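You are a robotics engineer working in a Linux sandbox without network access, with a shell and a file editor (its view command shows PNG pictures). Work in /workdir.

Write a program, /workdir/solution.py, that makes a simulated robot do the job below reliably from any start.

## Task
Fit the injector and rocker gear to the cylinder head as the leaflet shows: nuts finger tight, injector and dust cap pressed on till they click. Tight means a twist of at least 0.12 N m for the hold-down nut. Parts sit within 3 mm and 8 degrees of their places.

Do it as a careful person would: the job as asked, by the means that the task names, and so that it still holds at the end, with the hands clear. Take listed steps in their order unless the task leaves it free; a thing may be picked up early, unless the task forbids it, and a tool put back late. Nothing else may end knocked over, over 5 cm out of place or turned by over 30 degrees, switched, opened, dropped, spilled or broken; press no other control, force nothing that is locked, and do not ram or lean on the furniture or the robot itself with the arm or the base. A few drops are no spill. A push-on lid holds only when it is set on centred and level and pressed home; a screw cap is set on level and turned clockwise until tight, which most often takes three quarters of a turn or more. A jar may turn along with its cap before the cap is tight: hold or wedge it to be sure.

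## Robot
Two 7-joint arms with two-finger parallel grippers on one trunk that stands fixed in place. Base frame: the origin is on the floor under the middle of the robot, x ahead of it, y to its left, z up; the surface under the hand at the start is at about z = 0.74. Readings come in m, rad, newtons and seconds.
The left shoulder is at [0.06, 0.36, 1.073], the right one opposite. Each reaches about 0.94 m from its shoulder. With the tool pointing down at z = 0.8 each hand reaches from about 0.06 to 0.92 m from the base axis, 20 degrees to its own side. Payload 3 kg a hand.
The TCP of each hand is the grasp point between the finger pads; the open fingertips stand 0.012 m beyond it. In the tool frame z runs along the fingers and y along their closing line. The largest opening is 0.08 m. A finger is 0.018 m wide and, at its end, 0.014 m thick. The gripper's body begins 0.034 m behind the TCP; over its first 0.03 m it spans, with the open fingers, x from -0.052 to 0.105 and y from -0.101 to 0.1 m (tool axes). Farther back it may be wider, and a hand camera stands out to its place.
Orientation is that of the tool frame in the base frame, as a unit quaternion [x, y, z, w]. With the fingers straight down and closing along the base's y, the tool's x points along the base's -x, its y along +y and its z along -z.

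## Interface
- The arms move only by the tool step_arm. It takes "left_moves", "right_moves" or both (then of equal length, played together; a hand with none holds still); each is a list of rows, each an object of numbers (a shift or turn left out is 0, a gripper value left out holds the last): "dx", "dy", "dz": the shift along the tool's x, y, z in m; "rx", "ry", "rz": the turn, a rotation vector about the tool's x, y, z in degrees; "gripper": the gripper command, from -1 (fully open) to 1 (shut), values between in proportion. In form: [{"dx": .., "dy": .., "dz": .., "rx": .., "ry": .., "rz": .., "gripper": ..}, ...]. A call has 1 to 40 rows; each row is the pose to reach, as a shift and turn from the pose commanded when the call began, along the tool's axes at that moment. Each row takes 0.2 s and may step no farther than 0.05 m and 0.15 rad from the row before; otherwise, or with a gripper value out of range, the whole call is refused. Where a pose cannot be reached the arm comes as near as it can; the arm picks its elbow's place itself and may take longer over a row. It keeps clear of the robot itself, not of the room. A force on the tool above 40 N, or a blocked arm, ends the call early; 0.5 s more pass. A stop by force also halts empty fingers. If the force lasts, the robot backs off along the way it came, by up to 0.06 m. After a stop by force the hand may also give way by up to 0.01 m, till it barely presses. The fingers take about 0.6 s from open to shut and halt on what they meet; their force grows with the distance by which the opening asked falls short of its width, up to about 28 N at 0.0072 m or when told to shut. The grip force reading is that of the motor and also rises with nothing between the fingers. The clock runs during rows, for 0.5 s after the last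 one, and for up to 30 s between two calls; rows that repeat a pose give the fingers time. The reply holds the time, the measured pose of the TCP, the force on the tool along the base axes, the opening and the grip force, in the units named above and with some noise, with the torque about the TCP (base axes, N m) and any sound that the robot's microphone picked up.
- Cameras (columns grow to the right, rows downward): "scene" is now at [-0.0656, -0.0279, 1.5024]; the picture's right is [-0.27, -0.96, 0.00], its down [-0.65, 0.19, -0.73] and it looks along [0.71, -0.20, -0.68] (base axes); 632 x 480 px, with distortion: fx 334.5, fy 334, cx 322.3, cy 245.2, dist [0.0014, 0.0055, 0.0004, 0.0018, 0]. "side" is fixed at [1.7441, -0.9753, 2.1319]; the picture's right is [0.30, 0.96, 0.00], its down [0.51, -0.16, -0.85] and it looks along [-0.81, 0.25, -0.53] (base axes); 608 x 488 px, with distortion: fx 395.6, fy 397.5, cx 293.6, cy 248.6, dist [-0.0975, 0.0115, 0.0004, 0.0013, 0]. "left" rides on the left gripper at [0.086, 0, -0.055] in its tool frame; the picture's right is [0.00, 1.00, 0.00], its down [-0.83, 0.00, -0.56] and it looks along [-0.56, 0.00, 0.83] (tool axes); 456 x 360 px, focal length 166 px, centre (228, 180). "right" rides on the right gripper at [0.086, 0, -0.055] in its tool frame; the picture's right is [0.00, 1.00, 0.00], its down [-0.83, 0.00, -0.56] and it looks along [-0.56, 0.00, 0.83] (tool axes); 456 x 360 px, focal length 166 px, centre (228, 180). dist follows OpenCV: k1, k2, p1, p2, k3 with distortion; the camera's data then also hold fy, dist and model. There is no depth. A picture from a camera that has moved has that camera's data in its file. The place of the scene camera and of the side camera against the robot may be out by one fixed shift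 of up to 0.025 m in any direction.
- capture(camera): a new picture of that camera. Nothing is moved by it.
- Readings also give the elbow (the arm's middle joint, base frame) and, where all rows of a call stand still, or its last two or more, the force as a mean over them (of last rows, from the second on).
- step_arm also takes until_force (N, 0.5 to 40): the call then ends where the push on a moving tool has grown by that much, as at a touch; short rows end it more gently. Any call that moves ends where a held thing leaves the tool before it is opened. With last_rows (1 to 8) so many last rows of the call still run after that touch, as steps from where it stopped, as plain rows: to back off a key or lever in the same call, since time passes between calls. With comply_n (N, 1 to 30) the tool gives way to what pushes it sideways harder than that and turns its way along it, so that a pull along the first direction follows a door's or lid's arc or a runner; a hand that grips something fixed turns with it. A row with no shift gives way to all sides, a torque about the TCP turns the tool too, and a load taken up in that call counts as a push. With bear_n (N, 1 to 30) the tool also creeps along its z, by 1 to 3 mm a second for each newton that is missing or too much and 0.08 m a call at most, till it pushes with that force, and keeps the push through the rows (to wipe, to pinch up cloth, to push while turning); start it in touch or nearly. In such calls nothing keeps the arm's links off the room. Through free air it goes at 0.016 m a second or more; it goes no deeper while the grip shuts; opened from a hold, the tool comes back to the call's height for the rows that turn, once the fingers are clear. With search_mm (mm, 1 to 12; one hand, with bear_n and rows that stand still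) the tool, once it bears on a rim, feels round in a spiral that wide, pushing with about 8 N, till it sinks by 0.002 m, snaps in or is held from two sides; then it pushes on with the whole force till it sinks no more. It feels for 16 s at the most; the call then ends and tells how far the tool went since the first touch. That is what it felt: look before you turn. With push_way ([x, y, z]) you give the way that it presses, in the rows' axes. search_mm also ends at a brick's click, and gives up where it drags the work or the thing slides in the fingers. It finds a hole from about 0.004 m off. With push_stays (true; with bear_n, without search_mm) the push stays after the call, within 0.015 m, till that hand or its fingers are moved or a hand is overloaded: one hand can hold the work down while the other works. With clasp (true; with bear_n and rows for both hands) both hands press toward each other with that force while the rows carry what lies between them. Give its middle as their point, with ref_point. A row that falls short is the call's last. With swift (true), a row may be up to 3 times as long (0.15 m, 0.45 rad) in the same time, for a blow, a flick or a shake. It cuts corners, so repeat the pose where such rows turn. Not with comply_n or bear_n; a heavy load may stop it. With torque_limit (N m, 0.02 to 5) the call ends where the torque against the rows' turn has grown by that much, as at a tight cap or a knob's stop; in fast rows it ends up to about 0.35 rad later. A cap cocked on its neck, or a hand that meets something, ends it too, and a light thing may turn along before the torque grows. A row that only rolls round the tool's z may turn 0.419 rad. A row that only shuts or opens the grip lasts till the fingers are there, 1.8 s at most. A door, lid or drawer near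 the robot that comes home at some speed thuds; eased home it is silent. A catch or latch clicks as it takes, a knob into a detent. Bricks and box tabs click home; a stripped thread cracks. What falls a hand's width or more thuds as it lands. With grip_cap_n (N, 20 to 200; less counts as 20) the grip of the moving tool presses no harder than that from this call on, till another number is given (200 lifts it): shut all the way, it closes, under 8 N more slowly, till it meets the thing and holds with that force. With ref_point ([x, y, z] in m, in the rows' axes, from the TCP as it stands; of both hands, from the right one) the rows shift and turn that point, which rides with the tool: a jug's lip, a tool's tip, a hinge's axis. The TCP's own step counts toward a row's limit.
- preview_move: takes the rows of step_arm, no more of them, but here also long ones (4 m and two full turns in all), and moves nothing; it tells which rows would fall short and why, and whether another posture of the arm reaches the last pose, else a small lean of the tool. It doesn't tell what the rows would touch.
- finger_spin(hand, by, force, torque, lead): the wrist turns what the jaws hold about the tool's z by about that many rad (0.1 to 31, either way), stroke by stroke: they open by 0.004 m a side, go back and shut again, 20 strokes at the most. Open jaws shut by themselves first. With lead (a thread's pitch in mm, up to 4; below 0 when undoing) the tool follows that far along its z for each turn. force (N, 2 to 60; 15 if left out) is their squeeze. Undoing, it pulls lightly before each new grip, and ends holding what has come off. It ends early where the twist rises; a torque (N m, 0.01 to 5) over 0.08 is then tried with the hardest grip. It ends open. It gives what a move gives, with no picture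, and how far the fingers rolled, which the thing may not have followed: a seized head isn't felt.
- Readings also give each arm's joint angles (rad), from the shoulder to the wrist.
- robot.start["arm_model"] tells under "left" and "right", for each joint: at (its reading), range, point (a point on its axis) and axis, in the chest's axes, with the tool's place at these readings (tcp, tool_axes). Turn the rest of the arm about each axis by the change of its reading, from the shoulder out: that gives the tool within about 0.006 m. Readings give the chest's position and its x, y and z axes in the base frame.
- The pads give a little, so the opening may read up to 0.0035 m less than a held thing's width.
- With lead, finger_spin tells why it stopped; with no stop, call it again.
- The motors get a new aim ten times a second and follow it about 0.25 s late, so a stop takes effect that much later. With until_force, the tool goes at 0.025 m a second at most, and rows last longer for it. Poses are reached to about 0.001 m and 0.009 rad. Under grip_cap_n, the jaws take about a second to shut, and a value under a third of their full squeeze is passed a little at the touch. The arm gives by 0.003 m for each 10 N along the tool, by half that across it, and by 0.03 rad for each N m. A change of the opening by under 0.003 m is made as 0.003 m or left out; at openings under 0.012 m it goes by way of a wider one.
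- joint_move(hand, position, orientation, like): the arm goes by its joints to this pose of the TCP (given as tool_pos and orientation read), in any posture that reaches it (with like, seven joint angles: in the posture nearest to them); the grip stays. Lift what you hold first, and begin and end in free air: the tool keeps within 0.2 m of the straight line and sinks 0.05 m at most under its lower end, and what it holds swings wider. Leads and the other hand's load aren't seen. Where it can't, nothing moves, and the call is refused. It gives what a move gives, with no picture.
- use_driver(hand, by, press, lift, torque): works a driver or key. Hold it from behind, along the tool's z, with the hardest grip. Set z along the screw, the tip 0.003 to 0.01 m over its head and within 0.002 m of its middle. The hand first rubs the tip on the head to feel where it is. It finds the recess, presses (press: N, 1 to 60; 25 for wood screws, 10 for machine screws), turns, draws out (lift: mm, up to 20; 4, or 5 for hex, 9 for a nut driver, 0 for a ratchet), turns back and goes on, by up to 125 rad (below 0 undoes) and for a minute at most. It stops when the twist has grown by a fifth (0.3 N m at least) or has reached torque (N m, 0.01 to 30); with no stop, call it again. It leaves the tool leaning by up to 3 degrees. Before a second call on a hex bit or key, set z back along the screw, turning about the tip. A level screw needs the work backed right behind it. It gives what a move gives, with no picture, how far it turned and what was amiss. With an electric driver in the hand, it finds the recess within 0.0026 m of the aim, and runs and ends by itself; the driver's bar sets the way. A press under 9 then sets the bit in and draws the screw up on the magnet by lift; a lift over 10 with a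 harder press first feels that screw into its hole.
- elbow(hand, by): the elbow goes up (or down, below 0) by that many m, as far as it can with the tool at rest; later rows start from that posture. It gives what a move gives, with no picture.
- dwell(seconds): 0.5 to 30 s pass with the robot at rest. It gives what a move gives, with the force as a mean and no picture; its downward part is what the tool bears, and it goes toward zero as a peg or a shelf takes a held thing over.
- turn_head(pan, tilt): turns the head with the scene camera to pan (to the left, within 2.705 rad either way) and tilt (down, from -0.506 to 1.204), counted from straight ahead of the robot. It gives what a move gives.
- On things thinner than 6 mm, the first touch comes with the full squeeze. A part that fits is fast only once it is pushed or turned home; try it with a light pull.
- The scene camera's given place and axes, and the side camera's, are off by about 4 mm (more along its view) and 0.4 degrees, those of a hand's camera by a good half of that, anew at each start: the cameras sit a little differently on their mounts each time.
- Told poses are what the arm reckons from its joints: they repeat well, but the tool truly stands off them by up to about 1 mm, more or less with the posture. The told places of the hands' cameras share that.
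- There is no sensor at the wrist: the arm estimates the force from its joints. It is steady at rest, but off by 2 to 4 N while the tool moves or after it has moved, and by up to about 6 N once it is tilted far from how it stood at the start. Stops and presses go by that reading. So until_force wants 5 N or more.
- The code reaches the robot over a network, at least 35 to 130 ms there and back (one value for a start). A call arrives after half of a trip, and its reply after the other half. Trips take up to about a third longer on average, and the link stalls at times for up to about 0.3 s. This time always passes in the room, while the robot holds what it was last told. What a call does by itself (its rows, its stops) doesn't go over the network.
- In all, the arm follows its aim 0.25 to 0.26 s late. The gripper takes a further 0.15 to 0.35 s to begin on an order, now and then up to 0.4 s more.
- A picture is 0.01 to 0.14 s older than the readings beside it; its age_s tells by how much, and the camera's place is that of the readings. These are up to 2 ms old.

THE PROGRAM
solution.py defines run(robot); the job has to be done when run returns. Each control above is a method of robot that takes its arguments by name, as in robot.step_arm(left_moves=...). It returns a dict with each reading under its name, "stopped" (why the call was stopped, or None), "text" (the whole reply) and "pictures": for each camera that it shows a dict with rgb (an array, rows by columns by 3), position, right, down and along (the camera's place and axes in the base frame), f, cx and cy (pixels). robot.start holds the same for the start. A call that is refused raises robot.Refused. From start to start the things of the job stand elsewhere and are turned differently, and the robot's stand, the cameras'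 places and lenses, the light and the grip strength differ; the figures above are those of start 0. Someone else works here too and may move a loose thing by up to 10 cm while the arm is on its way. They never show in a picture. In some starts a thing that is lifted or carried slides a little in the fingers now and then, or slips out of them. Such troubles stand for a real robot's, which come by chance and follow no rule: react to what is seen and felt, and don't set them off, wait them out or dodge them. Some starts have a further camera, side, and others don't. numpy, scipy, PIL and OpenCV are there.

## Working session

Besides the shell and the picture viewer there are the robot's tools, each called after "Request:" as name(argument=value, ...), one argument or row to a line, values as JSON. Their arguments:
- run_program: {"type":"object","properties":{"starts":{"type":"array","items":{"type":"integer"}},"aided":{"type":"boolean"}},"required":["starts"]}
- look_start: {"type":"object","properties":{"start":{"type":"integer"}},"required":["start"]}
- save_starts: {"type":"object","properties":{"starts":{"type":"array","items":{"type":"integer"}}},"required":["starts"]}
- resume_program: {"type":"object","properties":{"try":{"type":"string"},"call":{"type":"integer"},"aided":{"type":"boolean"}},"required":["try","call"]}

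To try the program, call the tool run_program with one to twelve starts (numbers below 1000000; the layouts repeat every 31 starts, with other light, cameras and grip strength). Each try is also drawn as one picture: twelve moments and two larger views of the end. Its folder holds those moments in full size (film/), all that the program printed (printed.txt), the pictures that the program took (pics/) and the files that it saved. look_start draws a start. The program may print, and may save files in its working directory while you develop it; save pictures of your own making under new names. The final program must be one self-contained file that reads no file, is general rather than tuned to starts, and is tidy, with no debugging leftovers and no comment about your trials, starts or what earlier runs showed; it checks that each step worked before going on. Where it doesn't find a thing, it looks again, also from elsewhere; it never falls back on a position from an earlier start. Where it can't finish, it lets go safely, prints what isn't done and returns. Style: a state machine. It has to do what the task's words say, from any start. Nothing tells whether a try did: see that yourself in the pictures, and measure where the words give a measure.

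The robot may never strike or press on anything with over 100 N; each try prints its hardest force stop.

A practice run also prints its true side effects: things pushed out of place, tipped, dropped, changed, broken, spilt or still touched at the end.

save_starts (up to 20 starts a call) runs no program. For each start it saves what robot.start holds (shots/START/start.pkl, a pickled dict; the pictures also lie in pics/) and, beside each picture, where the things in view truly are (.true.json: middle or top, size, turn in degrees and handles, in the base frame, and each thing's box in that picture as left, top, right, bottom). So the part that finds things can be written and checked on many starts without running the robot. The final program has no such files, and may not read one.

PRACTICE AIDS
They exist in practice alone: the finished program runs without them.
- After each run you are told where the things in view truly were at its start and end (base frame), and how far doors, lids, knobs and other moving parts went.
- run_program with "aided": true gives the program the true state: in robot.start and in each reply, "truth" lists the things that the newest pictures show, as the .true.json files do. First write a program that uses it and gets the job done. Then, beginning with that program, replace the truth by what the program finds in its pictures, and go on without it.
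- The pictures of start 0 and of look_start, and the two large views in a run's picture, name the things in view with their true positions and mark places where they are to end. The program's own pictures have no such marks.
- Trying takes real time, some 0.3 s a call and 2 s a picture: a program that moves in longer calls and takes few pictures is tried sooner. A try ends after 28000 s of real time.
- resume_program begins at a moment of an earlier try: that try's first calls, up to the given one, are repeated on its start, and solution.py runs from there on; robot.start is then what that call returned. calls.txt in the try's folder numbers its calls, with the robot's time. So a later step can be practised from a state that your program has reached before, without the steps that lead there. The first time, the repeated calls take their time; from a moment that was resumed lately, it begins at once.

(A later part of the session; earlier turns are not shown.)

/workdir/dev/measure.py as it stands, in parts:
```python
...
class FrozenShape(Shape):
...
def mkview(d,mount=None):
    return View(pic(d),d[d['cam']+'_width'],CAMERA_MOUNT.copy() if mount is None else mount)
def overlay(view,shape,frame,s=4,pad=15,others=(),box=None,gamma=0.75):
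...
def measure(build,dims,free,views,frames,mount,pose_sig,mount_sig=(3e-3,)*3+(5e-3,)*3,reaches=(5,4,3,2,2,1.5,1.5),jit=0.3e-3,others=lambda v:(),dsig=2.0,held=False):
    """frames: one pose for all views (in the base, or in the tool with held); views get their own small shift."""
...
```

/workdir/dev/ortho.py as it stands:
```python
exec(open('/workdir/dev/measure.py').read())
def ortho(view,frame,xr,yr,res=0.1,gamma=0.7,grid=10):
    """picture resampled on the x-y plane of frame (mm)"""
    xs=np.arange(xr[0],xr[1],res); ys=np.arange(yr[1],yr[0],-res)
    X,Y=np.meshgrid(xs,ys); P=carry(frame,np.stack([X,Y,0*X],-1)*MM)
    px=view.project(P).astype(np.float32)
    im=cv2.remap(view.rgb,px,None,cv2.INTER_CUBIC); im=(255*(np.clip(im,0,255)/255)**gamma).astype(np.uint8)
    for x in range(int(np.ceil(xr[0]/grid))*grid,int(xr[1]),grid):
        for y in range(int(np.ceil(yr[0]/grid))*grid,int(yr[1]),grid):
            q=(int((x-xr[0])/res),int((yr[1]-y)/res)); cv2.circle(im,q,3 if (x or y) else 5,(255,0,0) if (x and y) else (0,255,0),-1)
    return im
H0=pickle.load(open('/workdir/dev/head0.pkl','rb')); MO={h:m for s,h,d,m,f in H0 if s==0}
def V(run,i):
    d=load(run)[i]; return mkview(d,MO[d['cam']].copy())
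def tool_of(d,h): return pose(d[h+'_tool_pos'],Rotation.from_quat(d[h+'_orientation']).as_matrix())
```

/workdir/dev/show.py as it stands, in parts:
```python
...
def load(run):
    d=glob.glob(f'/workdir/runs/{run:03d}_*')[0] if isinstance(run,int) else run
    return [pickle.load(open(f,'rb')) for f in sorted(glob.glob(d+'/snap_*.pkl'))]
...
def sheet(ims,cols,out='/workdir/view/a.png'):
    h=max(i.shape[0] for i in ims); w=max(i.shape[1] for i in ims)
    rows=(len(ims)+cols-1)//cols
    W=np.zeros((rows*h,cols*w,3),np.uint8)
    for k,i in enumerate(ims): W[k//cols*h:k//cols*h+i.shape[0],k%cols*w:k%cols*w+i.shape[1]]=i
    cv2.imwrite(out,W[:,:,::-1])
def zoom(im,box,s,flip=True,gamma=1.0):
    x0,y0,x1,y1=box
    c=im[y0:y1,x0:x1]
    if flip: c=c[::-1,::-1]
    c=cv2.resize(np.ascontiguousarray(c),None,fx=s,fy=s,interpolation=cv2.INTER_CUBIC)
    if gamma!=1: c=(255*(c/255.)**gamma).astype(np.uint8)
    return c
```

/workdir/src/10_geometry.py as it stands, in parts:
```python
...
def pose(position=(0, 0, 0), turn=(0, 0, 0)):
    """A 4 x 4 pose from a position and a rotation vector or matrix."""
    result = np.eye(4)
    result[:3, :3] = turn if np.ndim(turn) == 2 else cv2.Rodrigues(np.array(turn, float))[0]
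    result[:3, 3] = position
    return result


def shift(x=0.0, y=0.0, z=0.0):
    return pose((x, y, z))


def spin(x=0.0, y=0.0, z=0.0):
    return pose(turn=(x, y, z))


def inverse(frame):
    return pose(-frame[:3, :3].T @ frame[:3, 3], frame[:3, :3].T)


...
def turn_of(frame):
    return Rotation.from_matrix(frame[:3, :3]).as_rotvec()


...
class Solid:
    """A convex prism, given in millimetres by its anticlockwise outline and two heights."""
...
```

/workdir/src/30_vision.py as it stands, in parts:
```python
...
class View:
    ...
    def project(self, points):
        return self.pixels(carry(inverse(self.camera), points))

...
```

View /workdir/view/a.png

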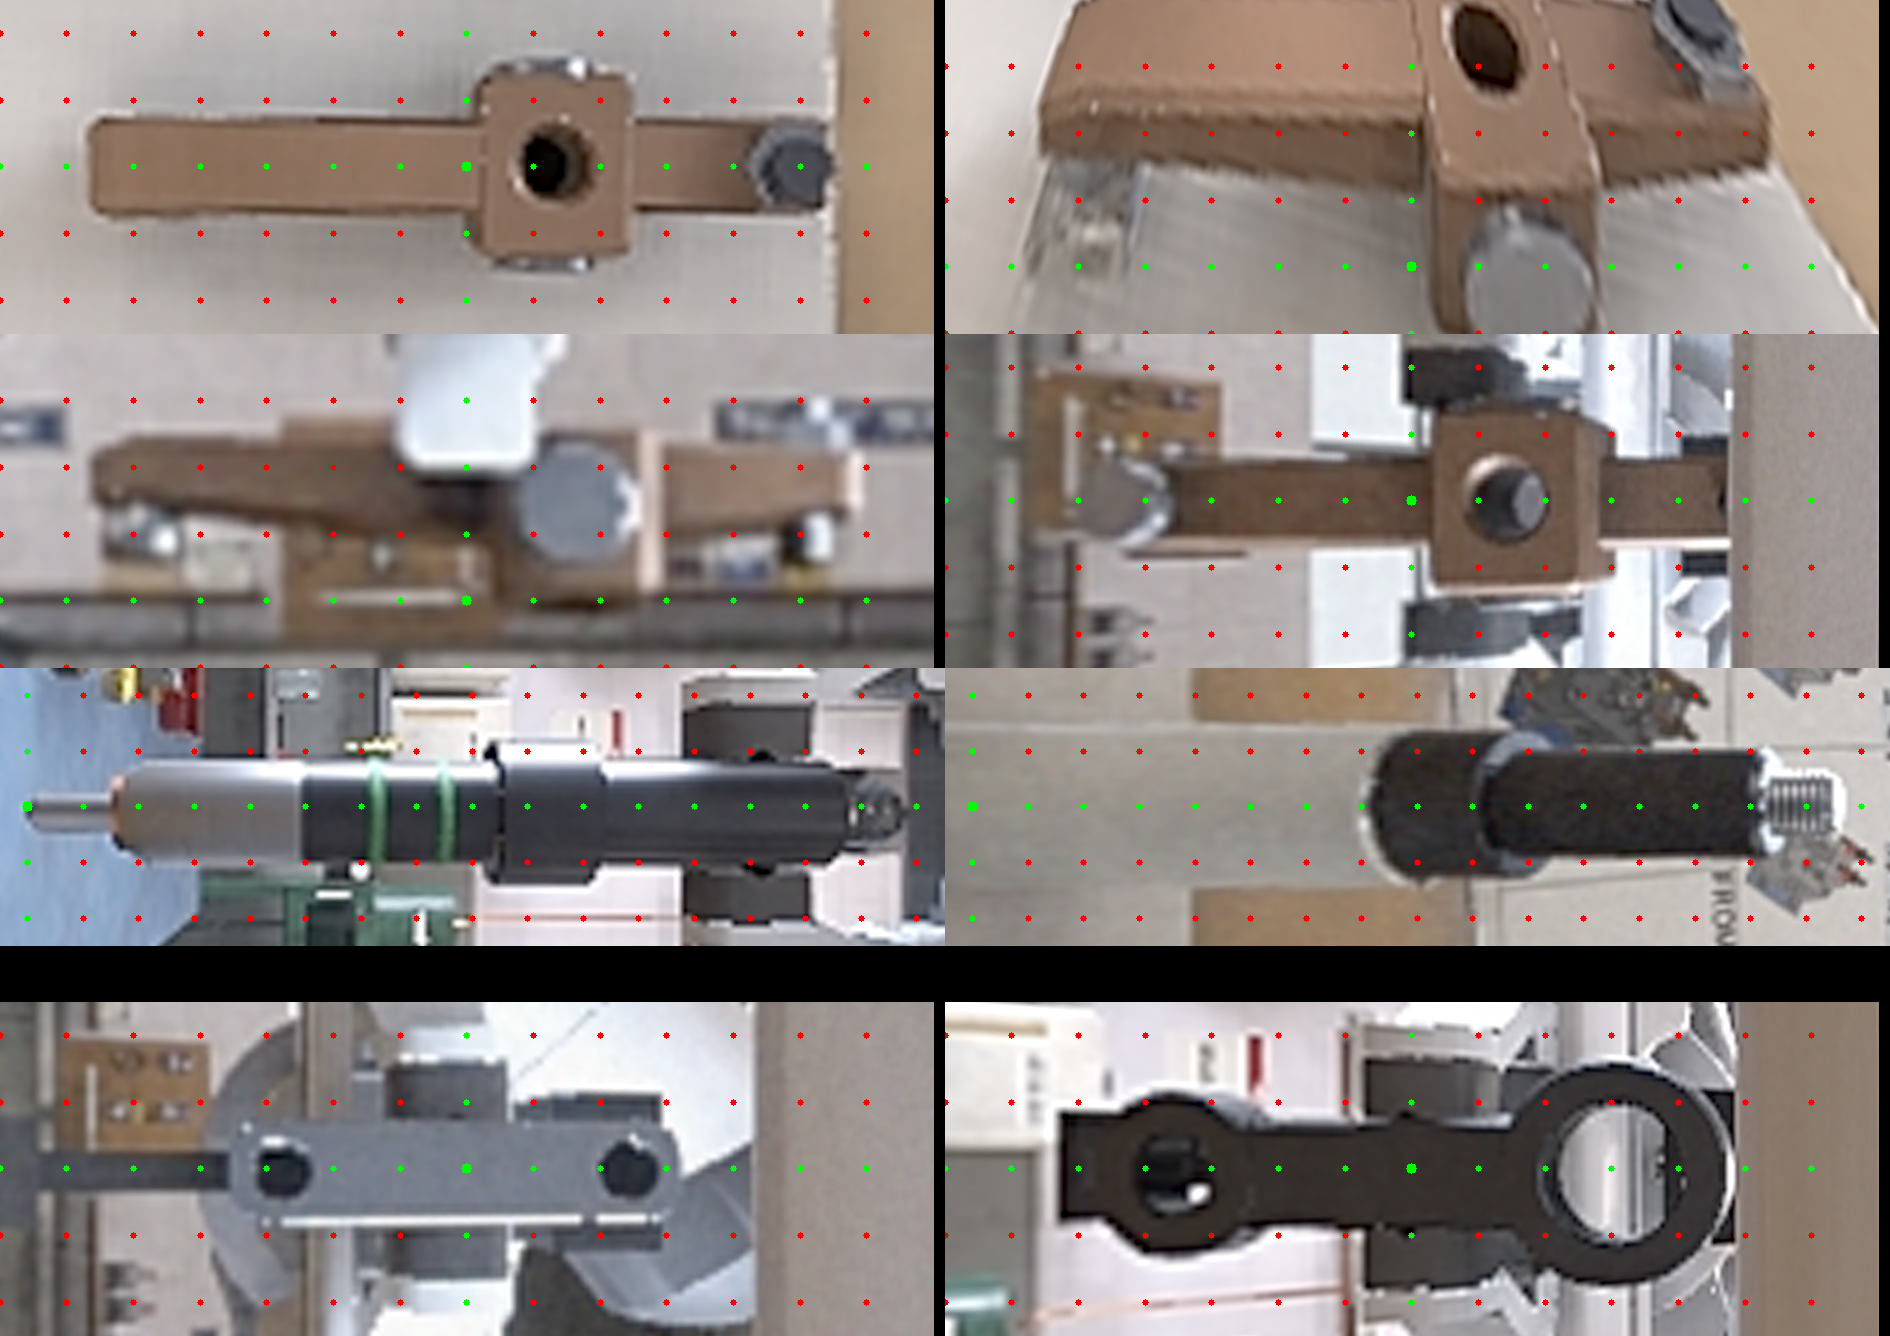

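```bash
cd /workdir; cat > dev/m_parts.py <<'E'
exec(open('/workdir/dev/ortho.py').read())
S=load(7); S6=load(6)
def G(d): return type('o',(),d)
def rocker(d):
    g=G(d); L=64
    So=[box(-g.hx,g.hx,-g.hy,g.hy,0,g.hz,2),rod(g.disc,-g.dy,g.dy,0,g.dz,ALONG_Y),
     Solid([(g.tip,g.tipb),(-10,g.rootb),(-10,g.roott),(g.tip+6,g.tipt),(g.tip,g.tipt2)],-g.ay,g.ay,ALONG_Y),
     Solid([(10,g.trb),(g.tail,g.tb),(g.tail,g.tt),(10,g.trt)],-g.ay,g.ay,ALONG_Y),
     rod(g.scr,5,g.scrz,g.sx),rod(g.lock,g.tt,g.lockz,g.sx),rod(g.foot,g.footz,g.footz+4,g.fx)]
    return FrozenShape(So,[rim(g.hole,g.hz)])
def clamp(d):
    g=G(d); return FrozenShape([rod(g.big,0,g.h),rod(g.small,0,g.h,g.sx),box(-56,-12,-g.by,g.by,0,g.bh)],[rim(g.bhole,g.h),rim(g.shole,g.h,g.sx)])
def bridge(d):
    g=G(d); return FrozenShape([box(-g.l,g.l,-g.w,g.w,0,g.h,g.r),rod(g.disc,g.h,g.dh)])
def ped(d):
    g=G(d); return FrozenShape([box(-g.l,g.l,-g.w,g.w,0,g.h),box(-g.l,g.l,g.ri,g.ro,g.h,g.rh),box(-g.l,g.l,-g.ro,-g.ri,g.h,g.rh)],[rim(g.hole,g.h,s*g.hx) for s in (1,-1)])
def nut(d):
    g=G(d); return FrozenShape([rod(g.fl,0,g.fh),rod(g.ac,g.fh,g.h,corners=6)],[rim(g.hole,g.h)],spacing=1e-3)
def cap(d):
    g=G(d); return FrozenShape([rod(g.d,0,g.h)],spacing=1e-3)
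def inj(d):
    g=G(d); return FrozenShape([rod(g.col,g.c0,g.c1),rod(g.body,g.c1,g.b1),rod(g.th,g.b1,g.top),rod(g.tube,-4,g.c0)])
J=[(rocker,dict(hx=11.5,hy=14,hz=24,disc=17,dy=16.5,dz=14,tip=-70,tipb=16,rootb=10,roott=22,tipt=23,tipt2=20,ay=7,trb=9,tail=42.5,tb=12,tt=21,trt=22,scr=9,scrz=30,sx=36,lock=14,lockz=26,foot=12,footz=7,fx=-64,hole=11),[S6[i] for i in (19,20,21,22,23,24,25,26,28)],pose((0.657,-0.4545,0.748),(0,0,2*DEG))),
(clamp,dict(big=33.5,h=12,small=25,sx=-66,by=8,bh=11.9,bhole=21,shole=11),S[10:17],pose((0.418,-0.025,0.74),(0,0,-12*DEG))@shift(0.0305)),
(bridge,dict(l=34,w=7.5,h=13,r=6,disc=14,dh=14),S6[24:29]+[S6[19],S6[20],S6[23]],pose((0.63,-0.525,0.748),(0,0,-17*DEG))),
(ped,dict(l=52,w=16.5,h=40,ri=13,ro=16.4,rh=43,hole=11,hx=34),S6[29:34],pose((0.382,-0.535,0.74),(0,0,85*DEG))),
(nut,dict(fl=20,fh=2,ac=17,h=13,hole=10),S[0:7],pose((0.547,0.192,0.74),(0,0,-171*DEG))),
(cap,dict(d=18,h=15),S[7:10],pose((0.587,0.07,0.748))),
(inj,dict(col=26,c0=84,c1=102,body=19,b1=146,th=12,top=158,tube=28),S[17:19]+[S[40]],pose((0.694,0.081,0.752)))]
ims=[]
for b,D,sn,f in J:
    print('==',b.__name__); Vs=[mkview(d) for d in sn]; mo=MO[sn[0]['cam']]
    kw=dict(mount_sig=(2e-4,)*3+(3e-4,)*3,jit=2e-4)
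    _,sh,F,_=measure(b,D,[],Vs,f,mo,(3e-3,3e-3,1e-3,1e-5,1e-5,0.5),reaches=(5,4,3,2),**kw)
    d,sh,F,_=measure(b,D,list(D),Vs,F[0],mo,(3e-3,3e-3,1e-3,1e-5,1e-5,0.1),dsig=1.5,reaches=(3,3,2,2,1.5),**kw)
    ims+=[overlay(Vs[k],sh,F[k],400,pad=6) for k in (0,2)]
sheet(ims,5)
E
time python3 dev/m_parts.py | grep -v -e mount -e '^$' | cut -c1-600
```

```text
== rocker
pose [ 657.1  -453.78  747.76] [0.   0.   1.86] sd [0.11 0.11 0.23]
jit rms [0.09 0.1  0.08] rms [0.5  0.4  0.42 0.42 0.46 0.46 0.42 0.44 0.5 ]
pose [ 657.67 -453.7   748.19] [0.  0.  2.1] sd [0.12 0.11 0.33]
jit rms [0.06 0.18 0.07] rms [0.26 0.3  0.23 0.31 0.23 0.26 0.34 0.26 0.21]
hx=11.64(0.09) hy=13.80(0.09) hz=22.22(0.26) disc=17.06(0.28) dy=16.12(0.11) dz=11.75(0.33) tip=-71.07(0.19) tipb=16.52(0.40) rootb=10.08(0.40) roott=21.38(0.31) tipt=22.80(0.32) tipt2=20.52(0.42) ay=7.48(0.04) trb=9.82(0.52) tail=41.74(0.20) tb=14.02(0.47) tt=19.88(0.41) trt=21.36(0.38) scr=7.97(0.23) scrz=29.19(0.31) sx=34.84(0.14) lock=12.59(0.21) lockz=25.60(0.32) foot=12.45(0.61) footz=6.88(0.59) fx=-64.39(0.32) hole=10.62(0.20)
== clamp
pose [448.27 -31.99 738.83] [ -0.     0.   -12.46] sd [0.11 0.12 0.2 ]
jit rms [0.07 0.1  0.08] rms [0.3  0.33 0.35 0.38 0.36 0.33 0.39]
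pose [448.26 -32.07 739.4 ] [ -0.     0.   -12.47] sd [0.15 0.12 0.25]
jit rms [0.06 0.09 0.08] rms [0.25 0.33 0.24 0.24 0.24 0.26 0.29]
big=34.51(0.14) h=10.88(0.12) small=25.65(0.14) sx=-65.97(0.16) by=7.98(0.08) bh=10.73(0.16) bhole=20.76(0.20) shole=10.92(0.19)
== bridge
pose [ 629.17 -524.73  746.3 ] [ -0.     0.   -17.41] sd [0.12 0.11 0.27]
jit rms [0.08 0.16 0.05] rms [0.42 0.24 0.43 0.32 0.37 0.45 0.38 0.39]
pose [ 629.17 -524.61  747.39] [ -0.     0.   -17.23] sd [0.12 0.11 0.36]
jit rms [0.06 0.18 0.07] rms [0.25 0.21 0.26 0.29 0.24 0.28 0.33 0.22]
l=33.90(0.15) w=7.45(0.06) h=11.25(0.29) r=5.50(0.36) disc=13.89(0.18) dh=14.15(0.34)
== ped
pose [ 381.52 -534.72  737.13] [-0.    0.   84.71] sd [0.13 0.14 0.25]
jit rms [0.23 0.08 0.04] rms [0.54 0.47 0.42 0.47 0.42]
pose [ 381.59 -534.85  737.66] [-0.    0.   84.63] sd [0.12 0.14 0.54]
jit rms [0.32 0.09 0.13] rms [0.27 0.24 0.27 0.21 0.23]
l=50.82(0.15) w=15.70(0.20) h=40.67(0.45) ri=13.50(0.05) ro=15.69(0.06) rh=42.94(0.46) hole=11.47(0.23) hx=33.58(0.17)
== nut
pose [546.96 191.34 738.57] [ -0.    -0.   160.89] sd [0.13 0.16 0.26]
jit rms [0.05 0.02 0.06] rms [0.38 0.39 0.33 0.41 0.4  0.46 0.35]
pose [546.87 191.29 738.82] [ -0.  -0. 160.] sd [0.13 0.16 0.35]
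jit rms [0.05 0.03 0.05] rms [0.33 0.34 0.32 0.3  0.33 0.34 0.43]
fl=18.98(0.26) fh=2.22(0.28) ac=17.36(0.18) h=12.56(0.28) hole=9.75(0.24)
== cap
pose [586.28  69.58 747.31] [-0.    0.   38.39] sd [0.59 0.27 0.49]
jit rms [0.   0.01 0.01] rms [0.36 0.36 0.69]
pose [586.    69.53 747.42] [-0.    0.   38.58] sd [0.58 0.28 0.55]
jit rms [0.01 0.   0.01] rms [0.33 0.27 0.65]
d=16.59(0.26) h=14.49(0.37)
== inj
pose [693.39  81.23 750.68] [0.   0.   3.81] sd [0.3  0.24 0.26]
jit rms [0.05 0.16 0.09] rms [0.38 0.38 0.41]
pose [693.16  81.26 750.69] [0.   0.   3.44] sd [0.44 0.24 0.62]
jit rms [0.01 0.14 0.02] rms [0.3  0.31 0.31]
col=26.10(0.23) c0=84.80(0.51) c1=101.96(0.50) body=19.21(0.16) b1=145.76(0.53) th=11.38(0.18) top=157.33(0.55) tube=28.89(0.28)
real	0m4.820s
user	0m5.826s
sys	0m0.150s
```

View /workdir/view/a.png

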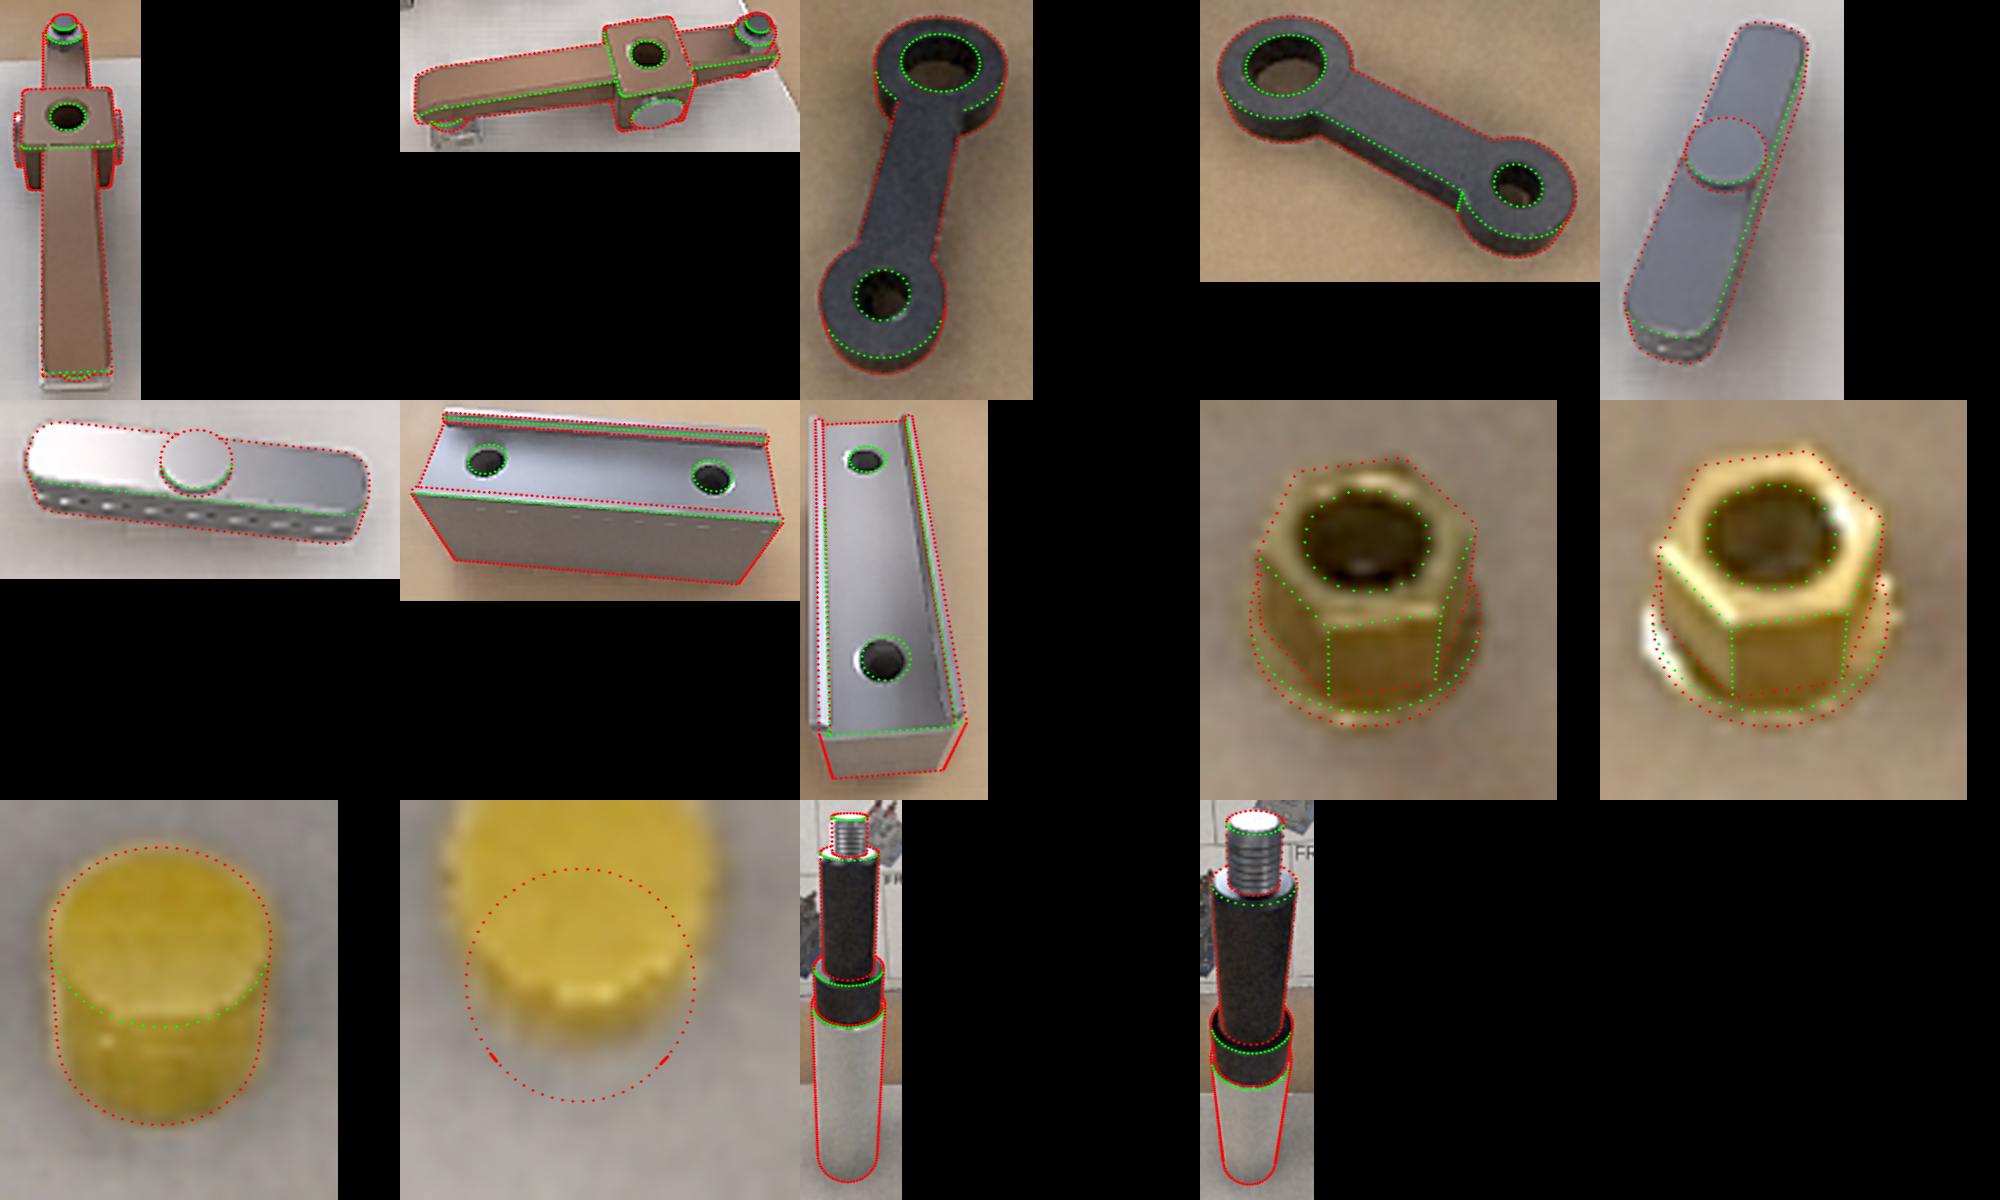

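```bash
cd /workdir; python3 - <<'E'
exec(open('/workdir/dev/ortho.py').read())
np.set_printoptions(precision=4)
S=load(7)
for i in range(5,13):
    d=S[i]; v=mkview(d); t=tool_of(d,'left')
    print(i,d['time'],pic(d)['age_s'],(v.tool[:3,3]-t[:3,3])*1000,turn_of(v.tool@inverse(t))/DEG,d['left_wrist_force'],d['left_joint angles'],t[:3,3])
print([ (t['name'],t['centre']) for t in S[9]['truth'] if 'cap' in t['name']])
v=mkview(S[9],MO['left']); print(v.project(np.array([[0.587,0.07,0.763]])))
sheet([zoom(pic(S[9])['rgb'],(0,0,456,360),1.5)],1)
E
```

```text
5 16.3 0.028 [ 0.0032 -0.2224 -1.1572] [-0.0562 -0.0571  0.0715] [-0.1, -1.5, -0.9] [1.148, 0.546, -0.689, 2.347, -0.283, 0.37, 1.84] [0.5422 0.1835 0.8002]
6 18.5 0.043 [-0.6448 -0.0096 -1.1445] [-0.2036  0.0307  0.1184] [-1.2, 1.3, -0.4] [0.155, 0.412, -0.009, 2.152, 0.644, 0.888, 0.709] [0.5643 0.2217 0.84  ]
7 21.5 0.043 [-0.0301 -0.5225 -1.747 ] [-0.0466 -0.0831  0.0624] [-0.7, 0.7, -0.6] [0.527, 0.583, -0.033, 1.972, 0.033, 0.588, 0.469] [0.5988 0.0703 0.8107]
8 23.1 0.019 [ 0.106  -0.2938 -1.1122] [ 0.0806 -0.1239  0.0427] [-0.7, -0.2, -0.3] [0.963, 0.627, -0.45, 2.22, -0.188, -0.016, 0.831] [0.5901 0.0695 0.8001]
9 25.1 0.021 [-0.2481 -0.1666 -1.25  ] [-0.0707 -0.014  -0.0079] [-4.1, 1.5, 2.5] [0.358, 0.829, 0.08, 1.384, 0.148, 1.401, 0.365] [0.6215 0.0686 0.8421]
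10 26.8 0.02 [-0.6855 -0.8385 -1.0989] [-0.0902  0.0576 -0.0934] [0.1, 1.7, -0.9] [0.759, 0.414, 0.047, 2.286, -0.044, 0.449, 0.838] [ 0.424  -0.0223  0.8092]
11 28.3 0.033 [-0.3591 -0.3471 -1.6049] [ 0.0759  0.0194 -0.021 ] [0.1, 0.5, -0.4] [1.541, 0.522, -0.691, 2.429, -0.632, 0.042, 1.592] [ 0.4065 -0.0252  0.8014]
12 31.4 0.033 [ 0.3891 -0.9281 -0.9236] [-0.0747 -0.1019  0.1098] [-0.5, 0.3, 0.4] [0.499, 0.443, 0.298, 2.271, -0.284, 0.466, -0.197] [ 0.4194 -0.0303  0.8089]
[('dust cap', [0.59, 0.07, 0.778])]
[[228.3273 178.7945]]
```

View /workdir/view/a.png

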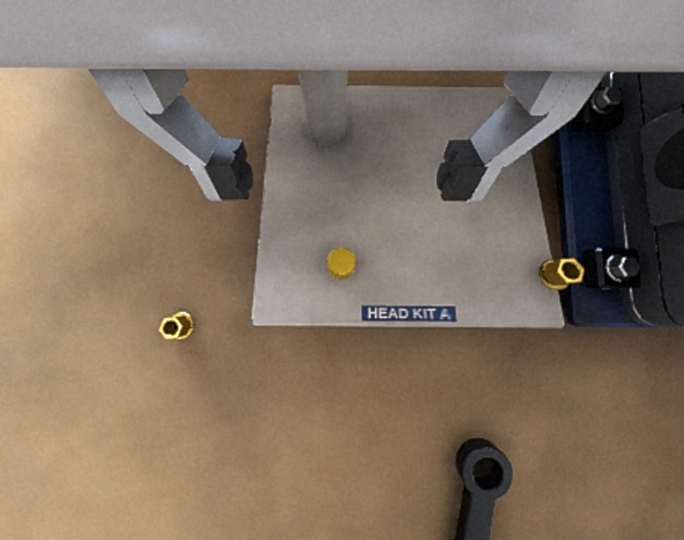

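```bash
cd /workdir
python3 - <<'E'
exec(open('/workdir/dev/ortho.py').read())
S=load(7)
def t(i,h): return tool_of(S[i],h)
ims=[ortho(mkview(S[22],MO['right']),t(22,'left')@spin(x=-np.pi/2),(-80,120),(-20,140),0.28),
 ortho(mkview(S[50],MO['left']),t(50,'right')@spin(x=-np.pi/2),(-80,120),(-20,140),0.28),
 ortho(mkview(S[23],MO['right']),t(23,'left')@spin(z=np.pi/2)@spin(x=-np.pi/2),(-110,110),(-20,140),0.28),
 ortho(mkview(S[25],MO['right']),t(25,'left')@shift(z=-0.045),(-80,120),(-110,110),0.36)]
sheet(ims,2)
E
```

```text
(no output)
```

View /workdir/view/a.png

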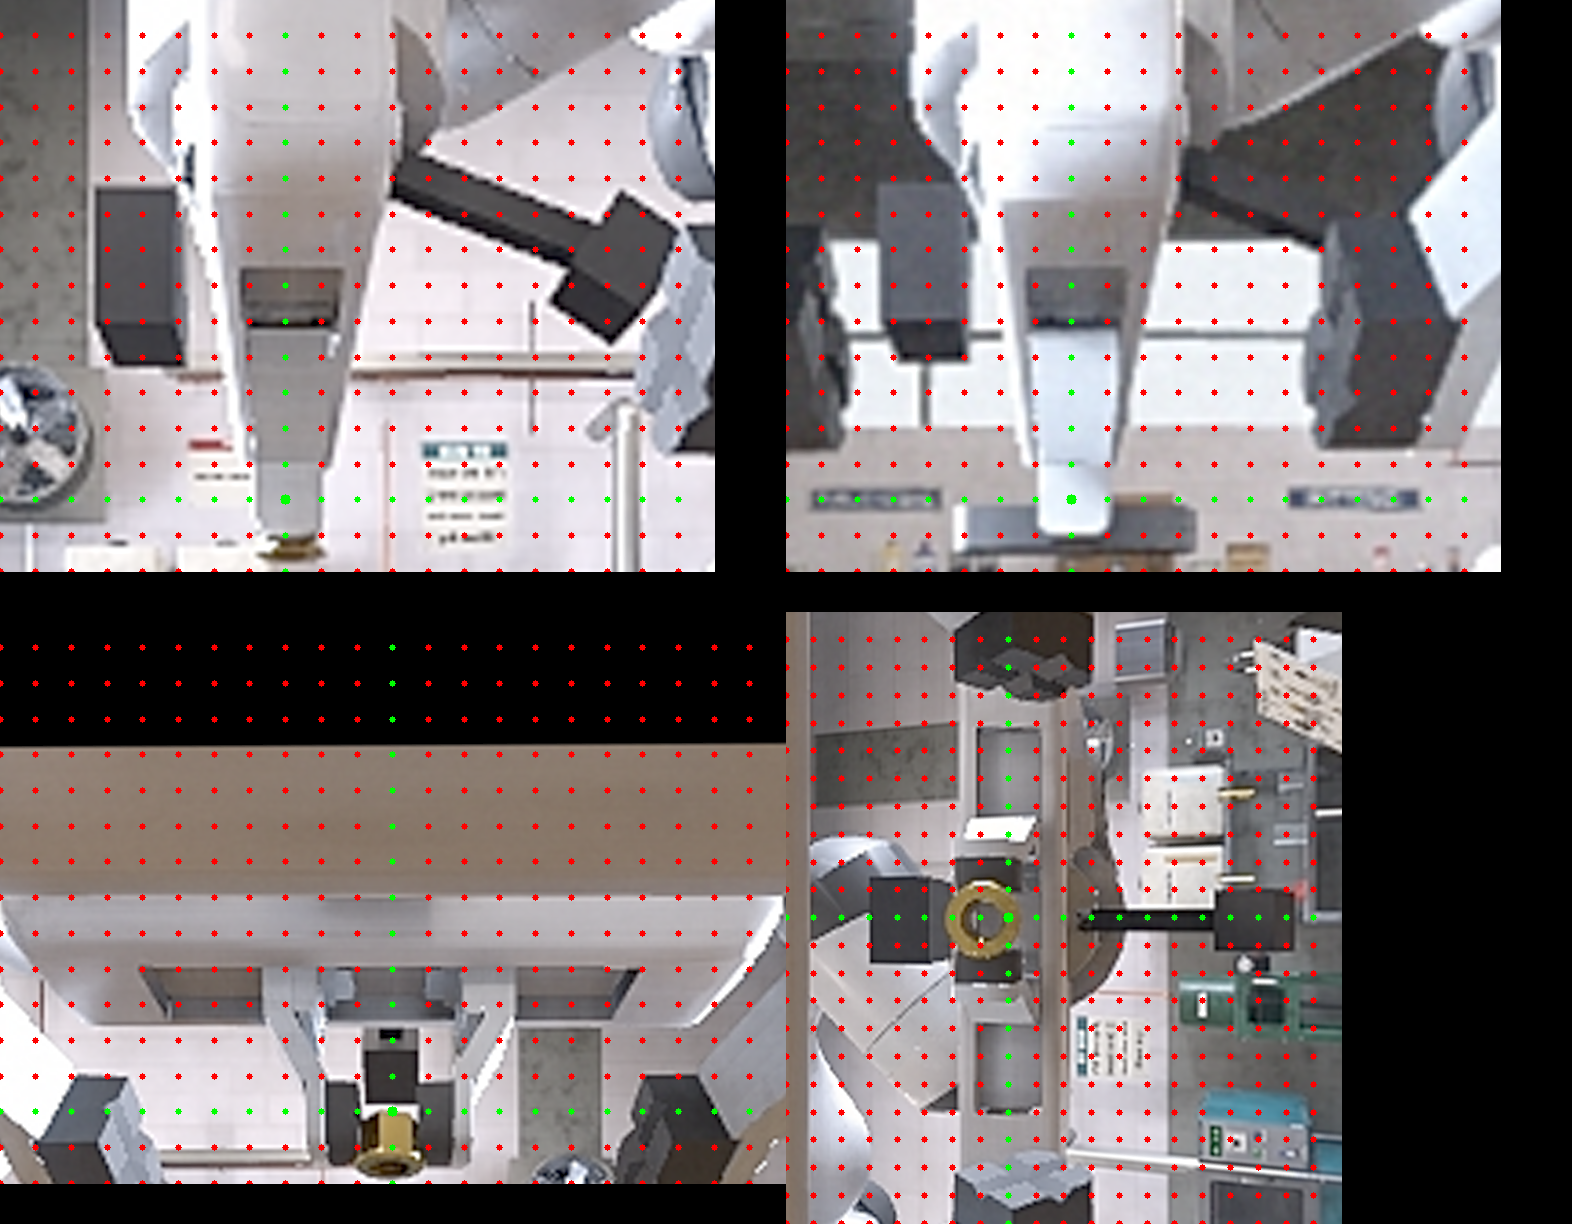

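```bash
cd /workdir; python3 - <<'E'
exec(open('/workdir/dev/ortho.py').read())
S=load('runs/008_start0'); S7=load(7); S6=load(6); S5=load(5)
B=load('runs/008_start10')
def G(d): return type('o',(),d)
def leaf(d):
    g=G(d); return FrozenShape([Solid([(g.x0,g.z0),(g.x0+3,g.z0),(g.x1+3,g.z1),(g.x1,g.z1)],-g.w,g.w,ALONG_Y)],spacing=6e-3)
Vs=[mkview(d) for d in (S5[0],S5[2],S5[4],S5[5],S5[6],S[0],S[6])]
f=pose((0.929,0.109,0.74),(0,0,6*DEG))
d,sh,F,_=measure(leaf,dict(x0=-90,z0=5,x1=60,z1=265,w=210),['x0','z0','x1','z1','w'],Vs,f,MO['left'],(1e-5,1e-3,1e-5,1e-5,1e-5,0.01),mount_sig=(2e-4,)*3+(3e-4,)*3,dsig=30,reaches=(25,20,15,10,6,4,3,2))
ims=[overlay(Vs[k],sh,F[k],1.3,box=(0,0,456,360)) for k in (0,3,6)]
ims+=[ortho(mkview(B[7]),pose((0.64,-0.27,0.758),(0,0,1*DEG)),(-120,120),(-130,130),0.5,grid=20),ortho(mkview(S6[21],MO['right']),pose((0.611,-0.466,0.758),(0,0,2*DEG)),(-120,120),(-130,130),0.5,grid=20),
 ortho(mkview(S7[22],MO['right']),pose((0.929,-0.1,0.74),(0,0,6*DEG))@ALONG_Y,(-140,120),(-10,280),0.55,grid=20)]
sheet(ims,3)
E
```

```text
pose [929.   104.88 740.  ] [-0.   -0.    6.45] sd [0.01 0.27 0.01]
mount [ 1.26  1.57 -2.1 ] [ 0.19 -0.02 -0.05] sd [0.19 0.2  0.19] [0.02 0.02 0.02]
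jit rms [0.22 0.27 0.17] rms [0.31 0.24 0.26 0.2  0.18 0.25 0.24]
x0=-96.62(0.33) z0=3.49(0.49) x1=53.54(0.44) z1=264.07(0.26) w=206.16(0.27)
```

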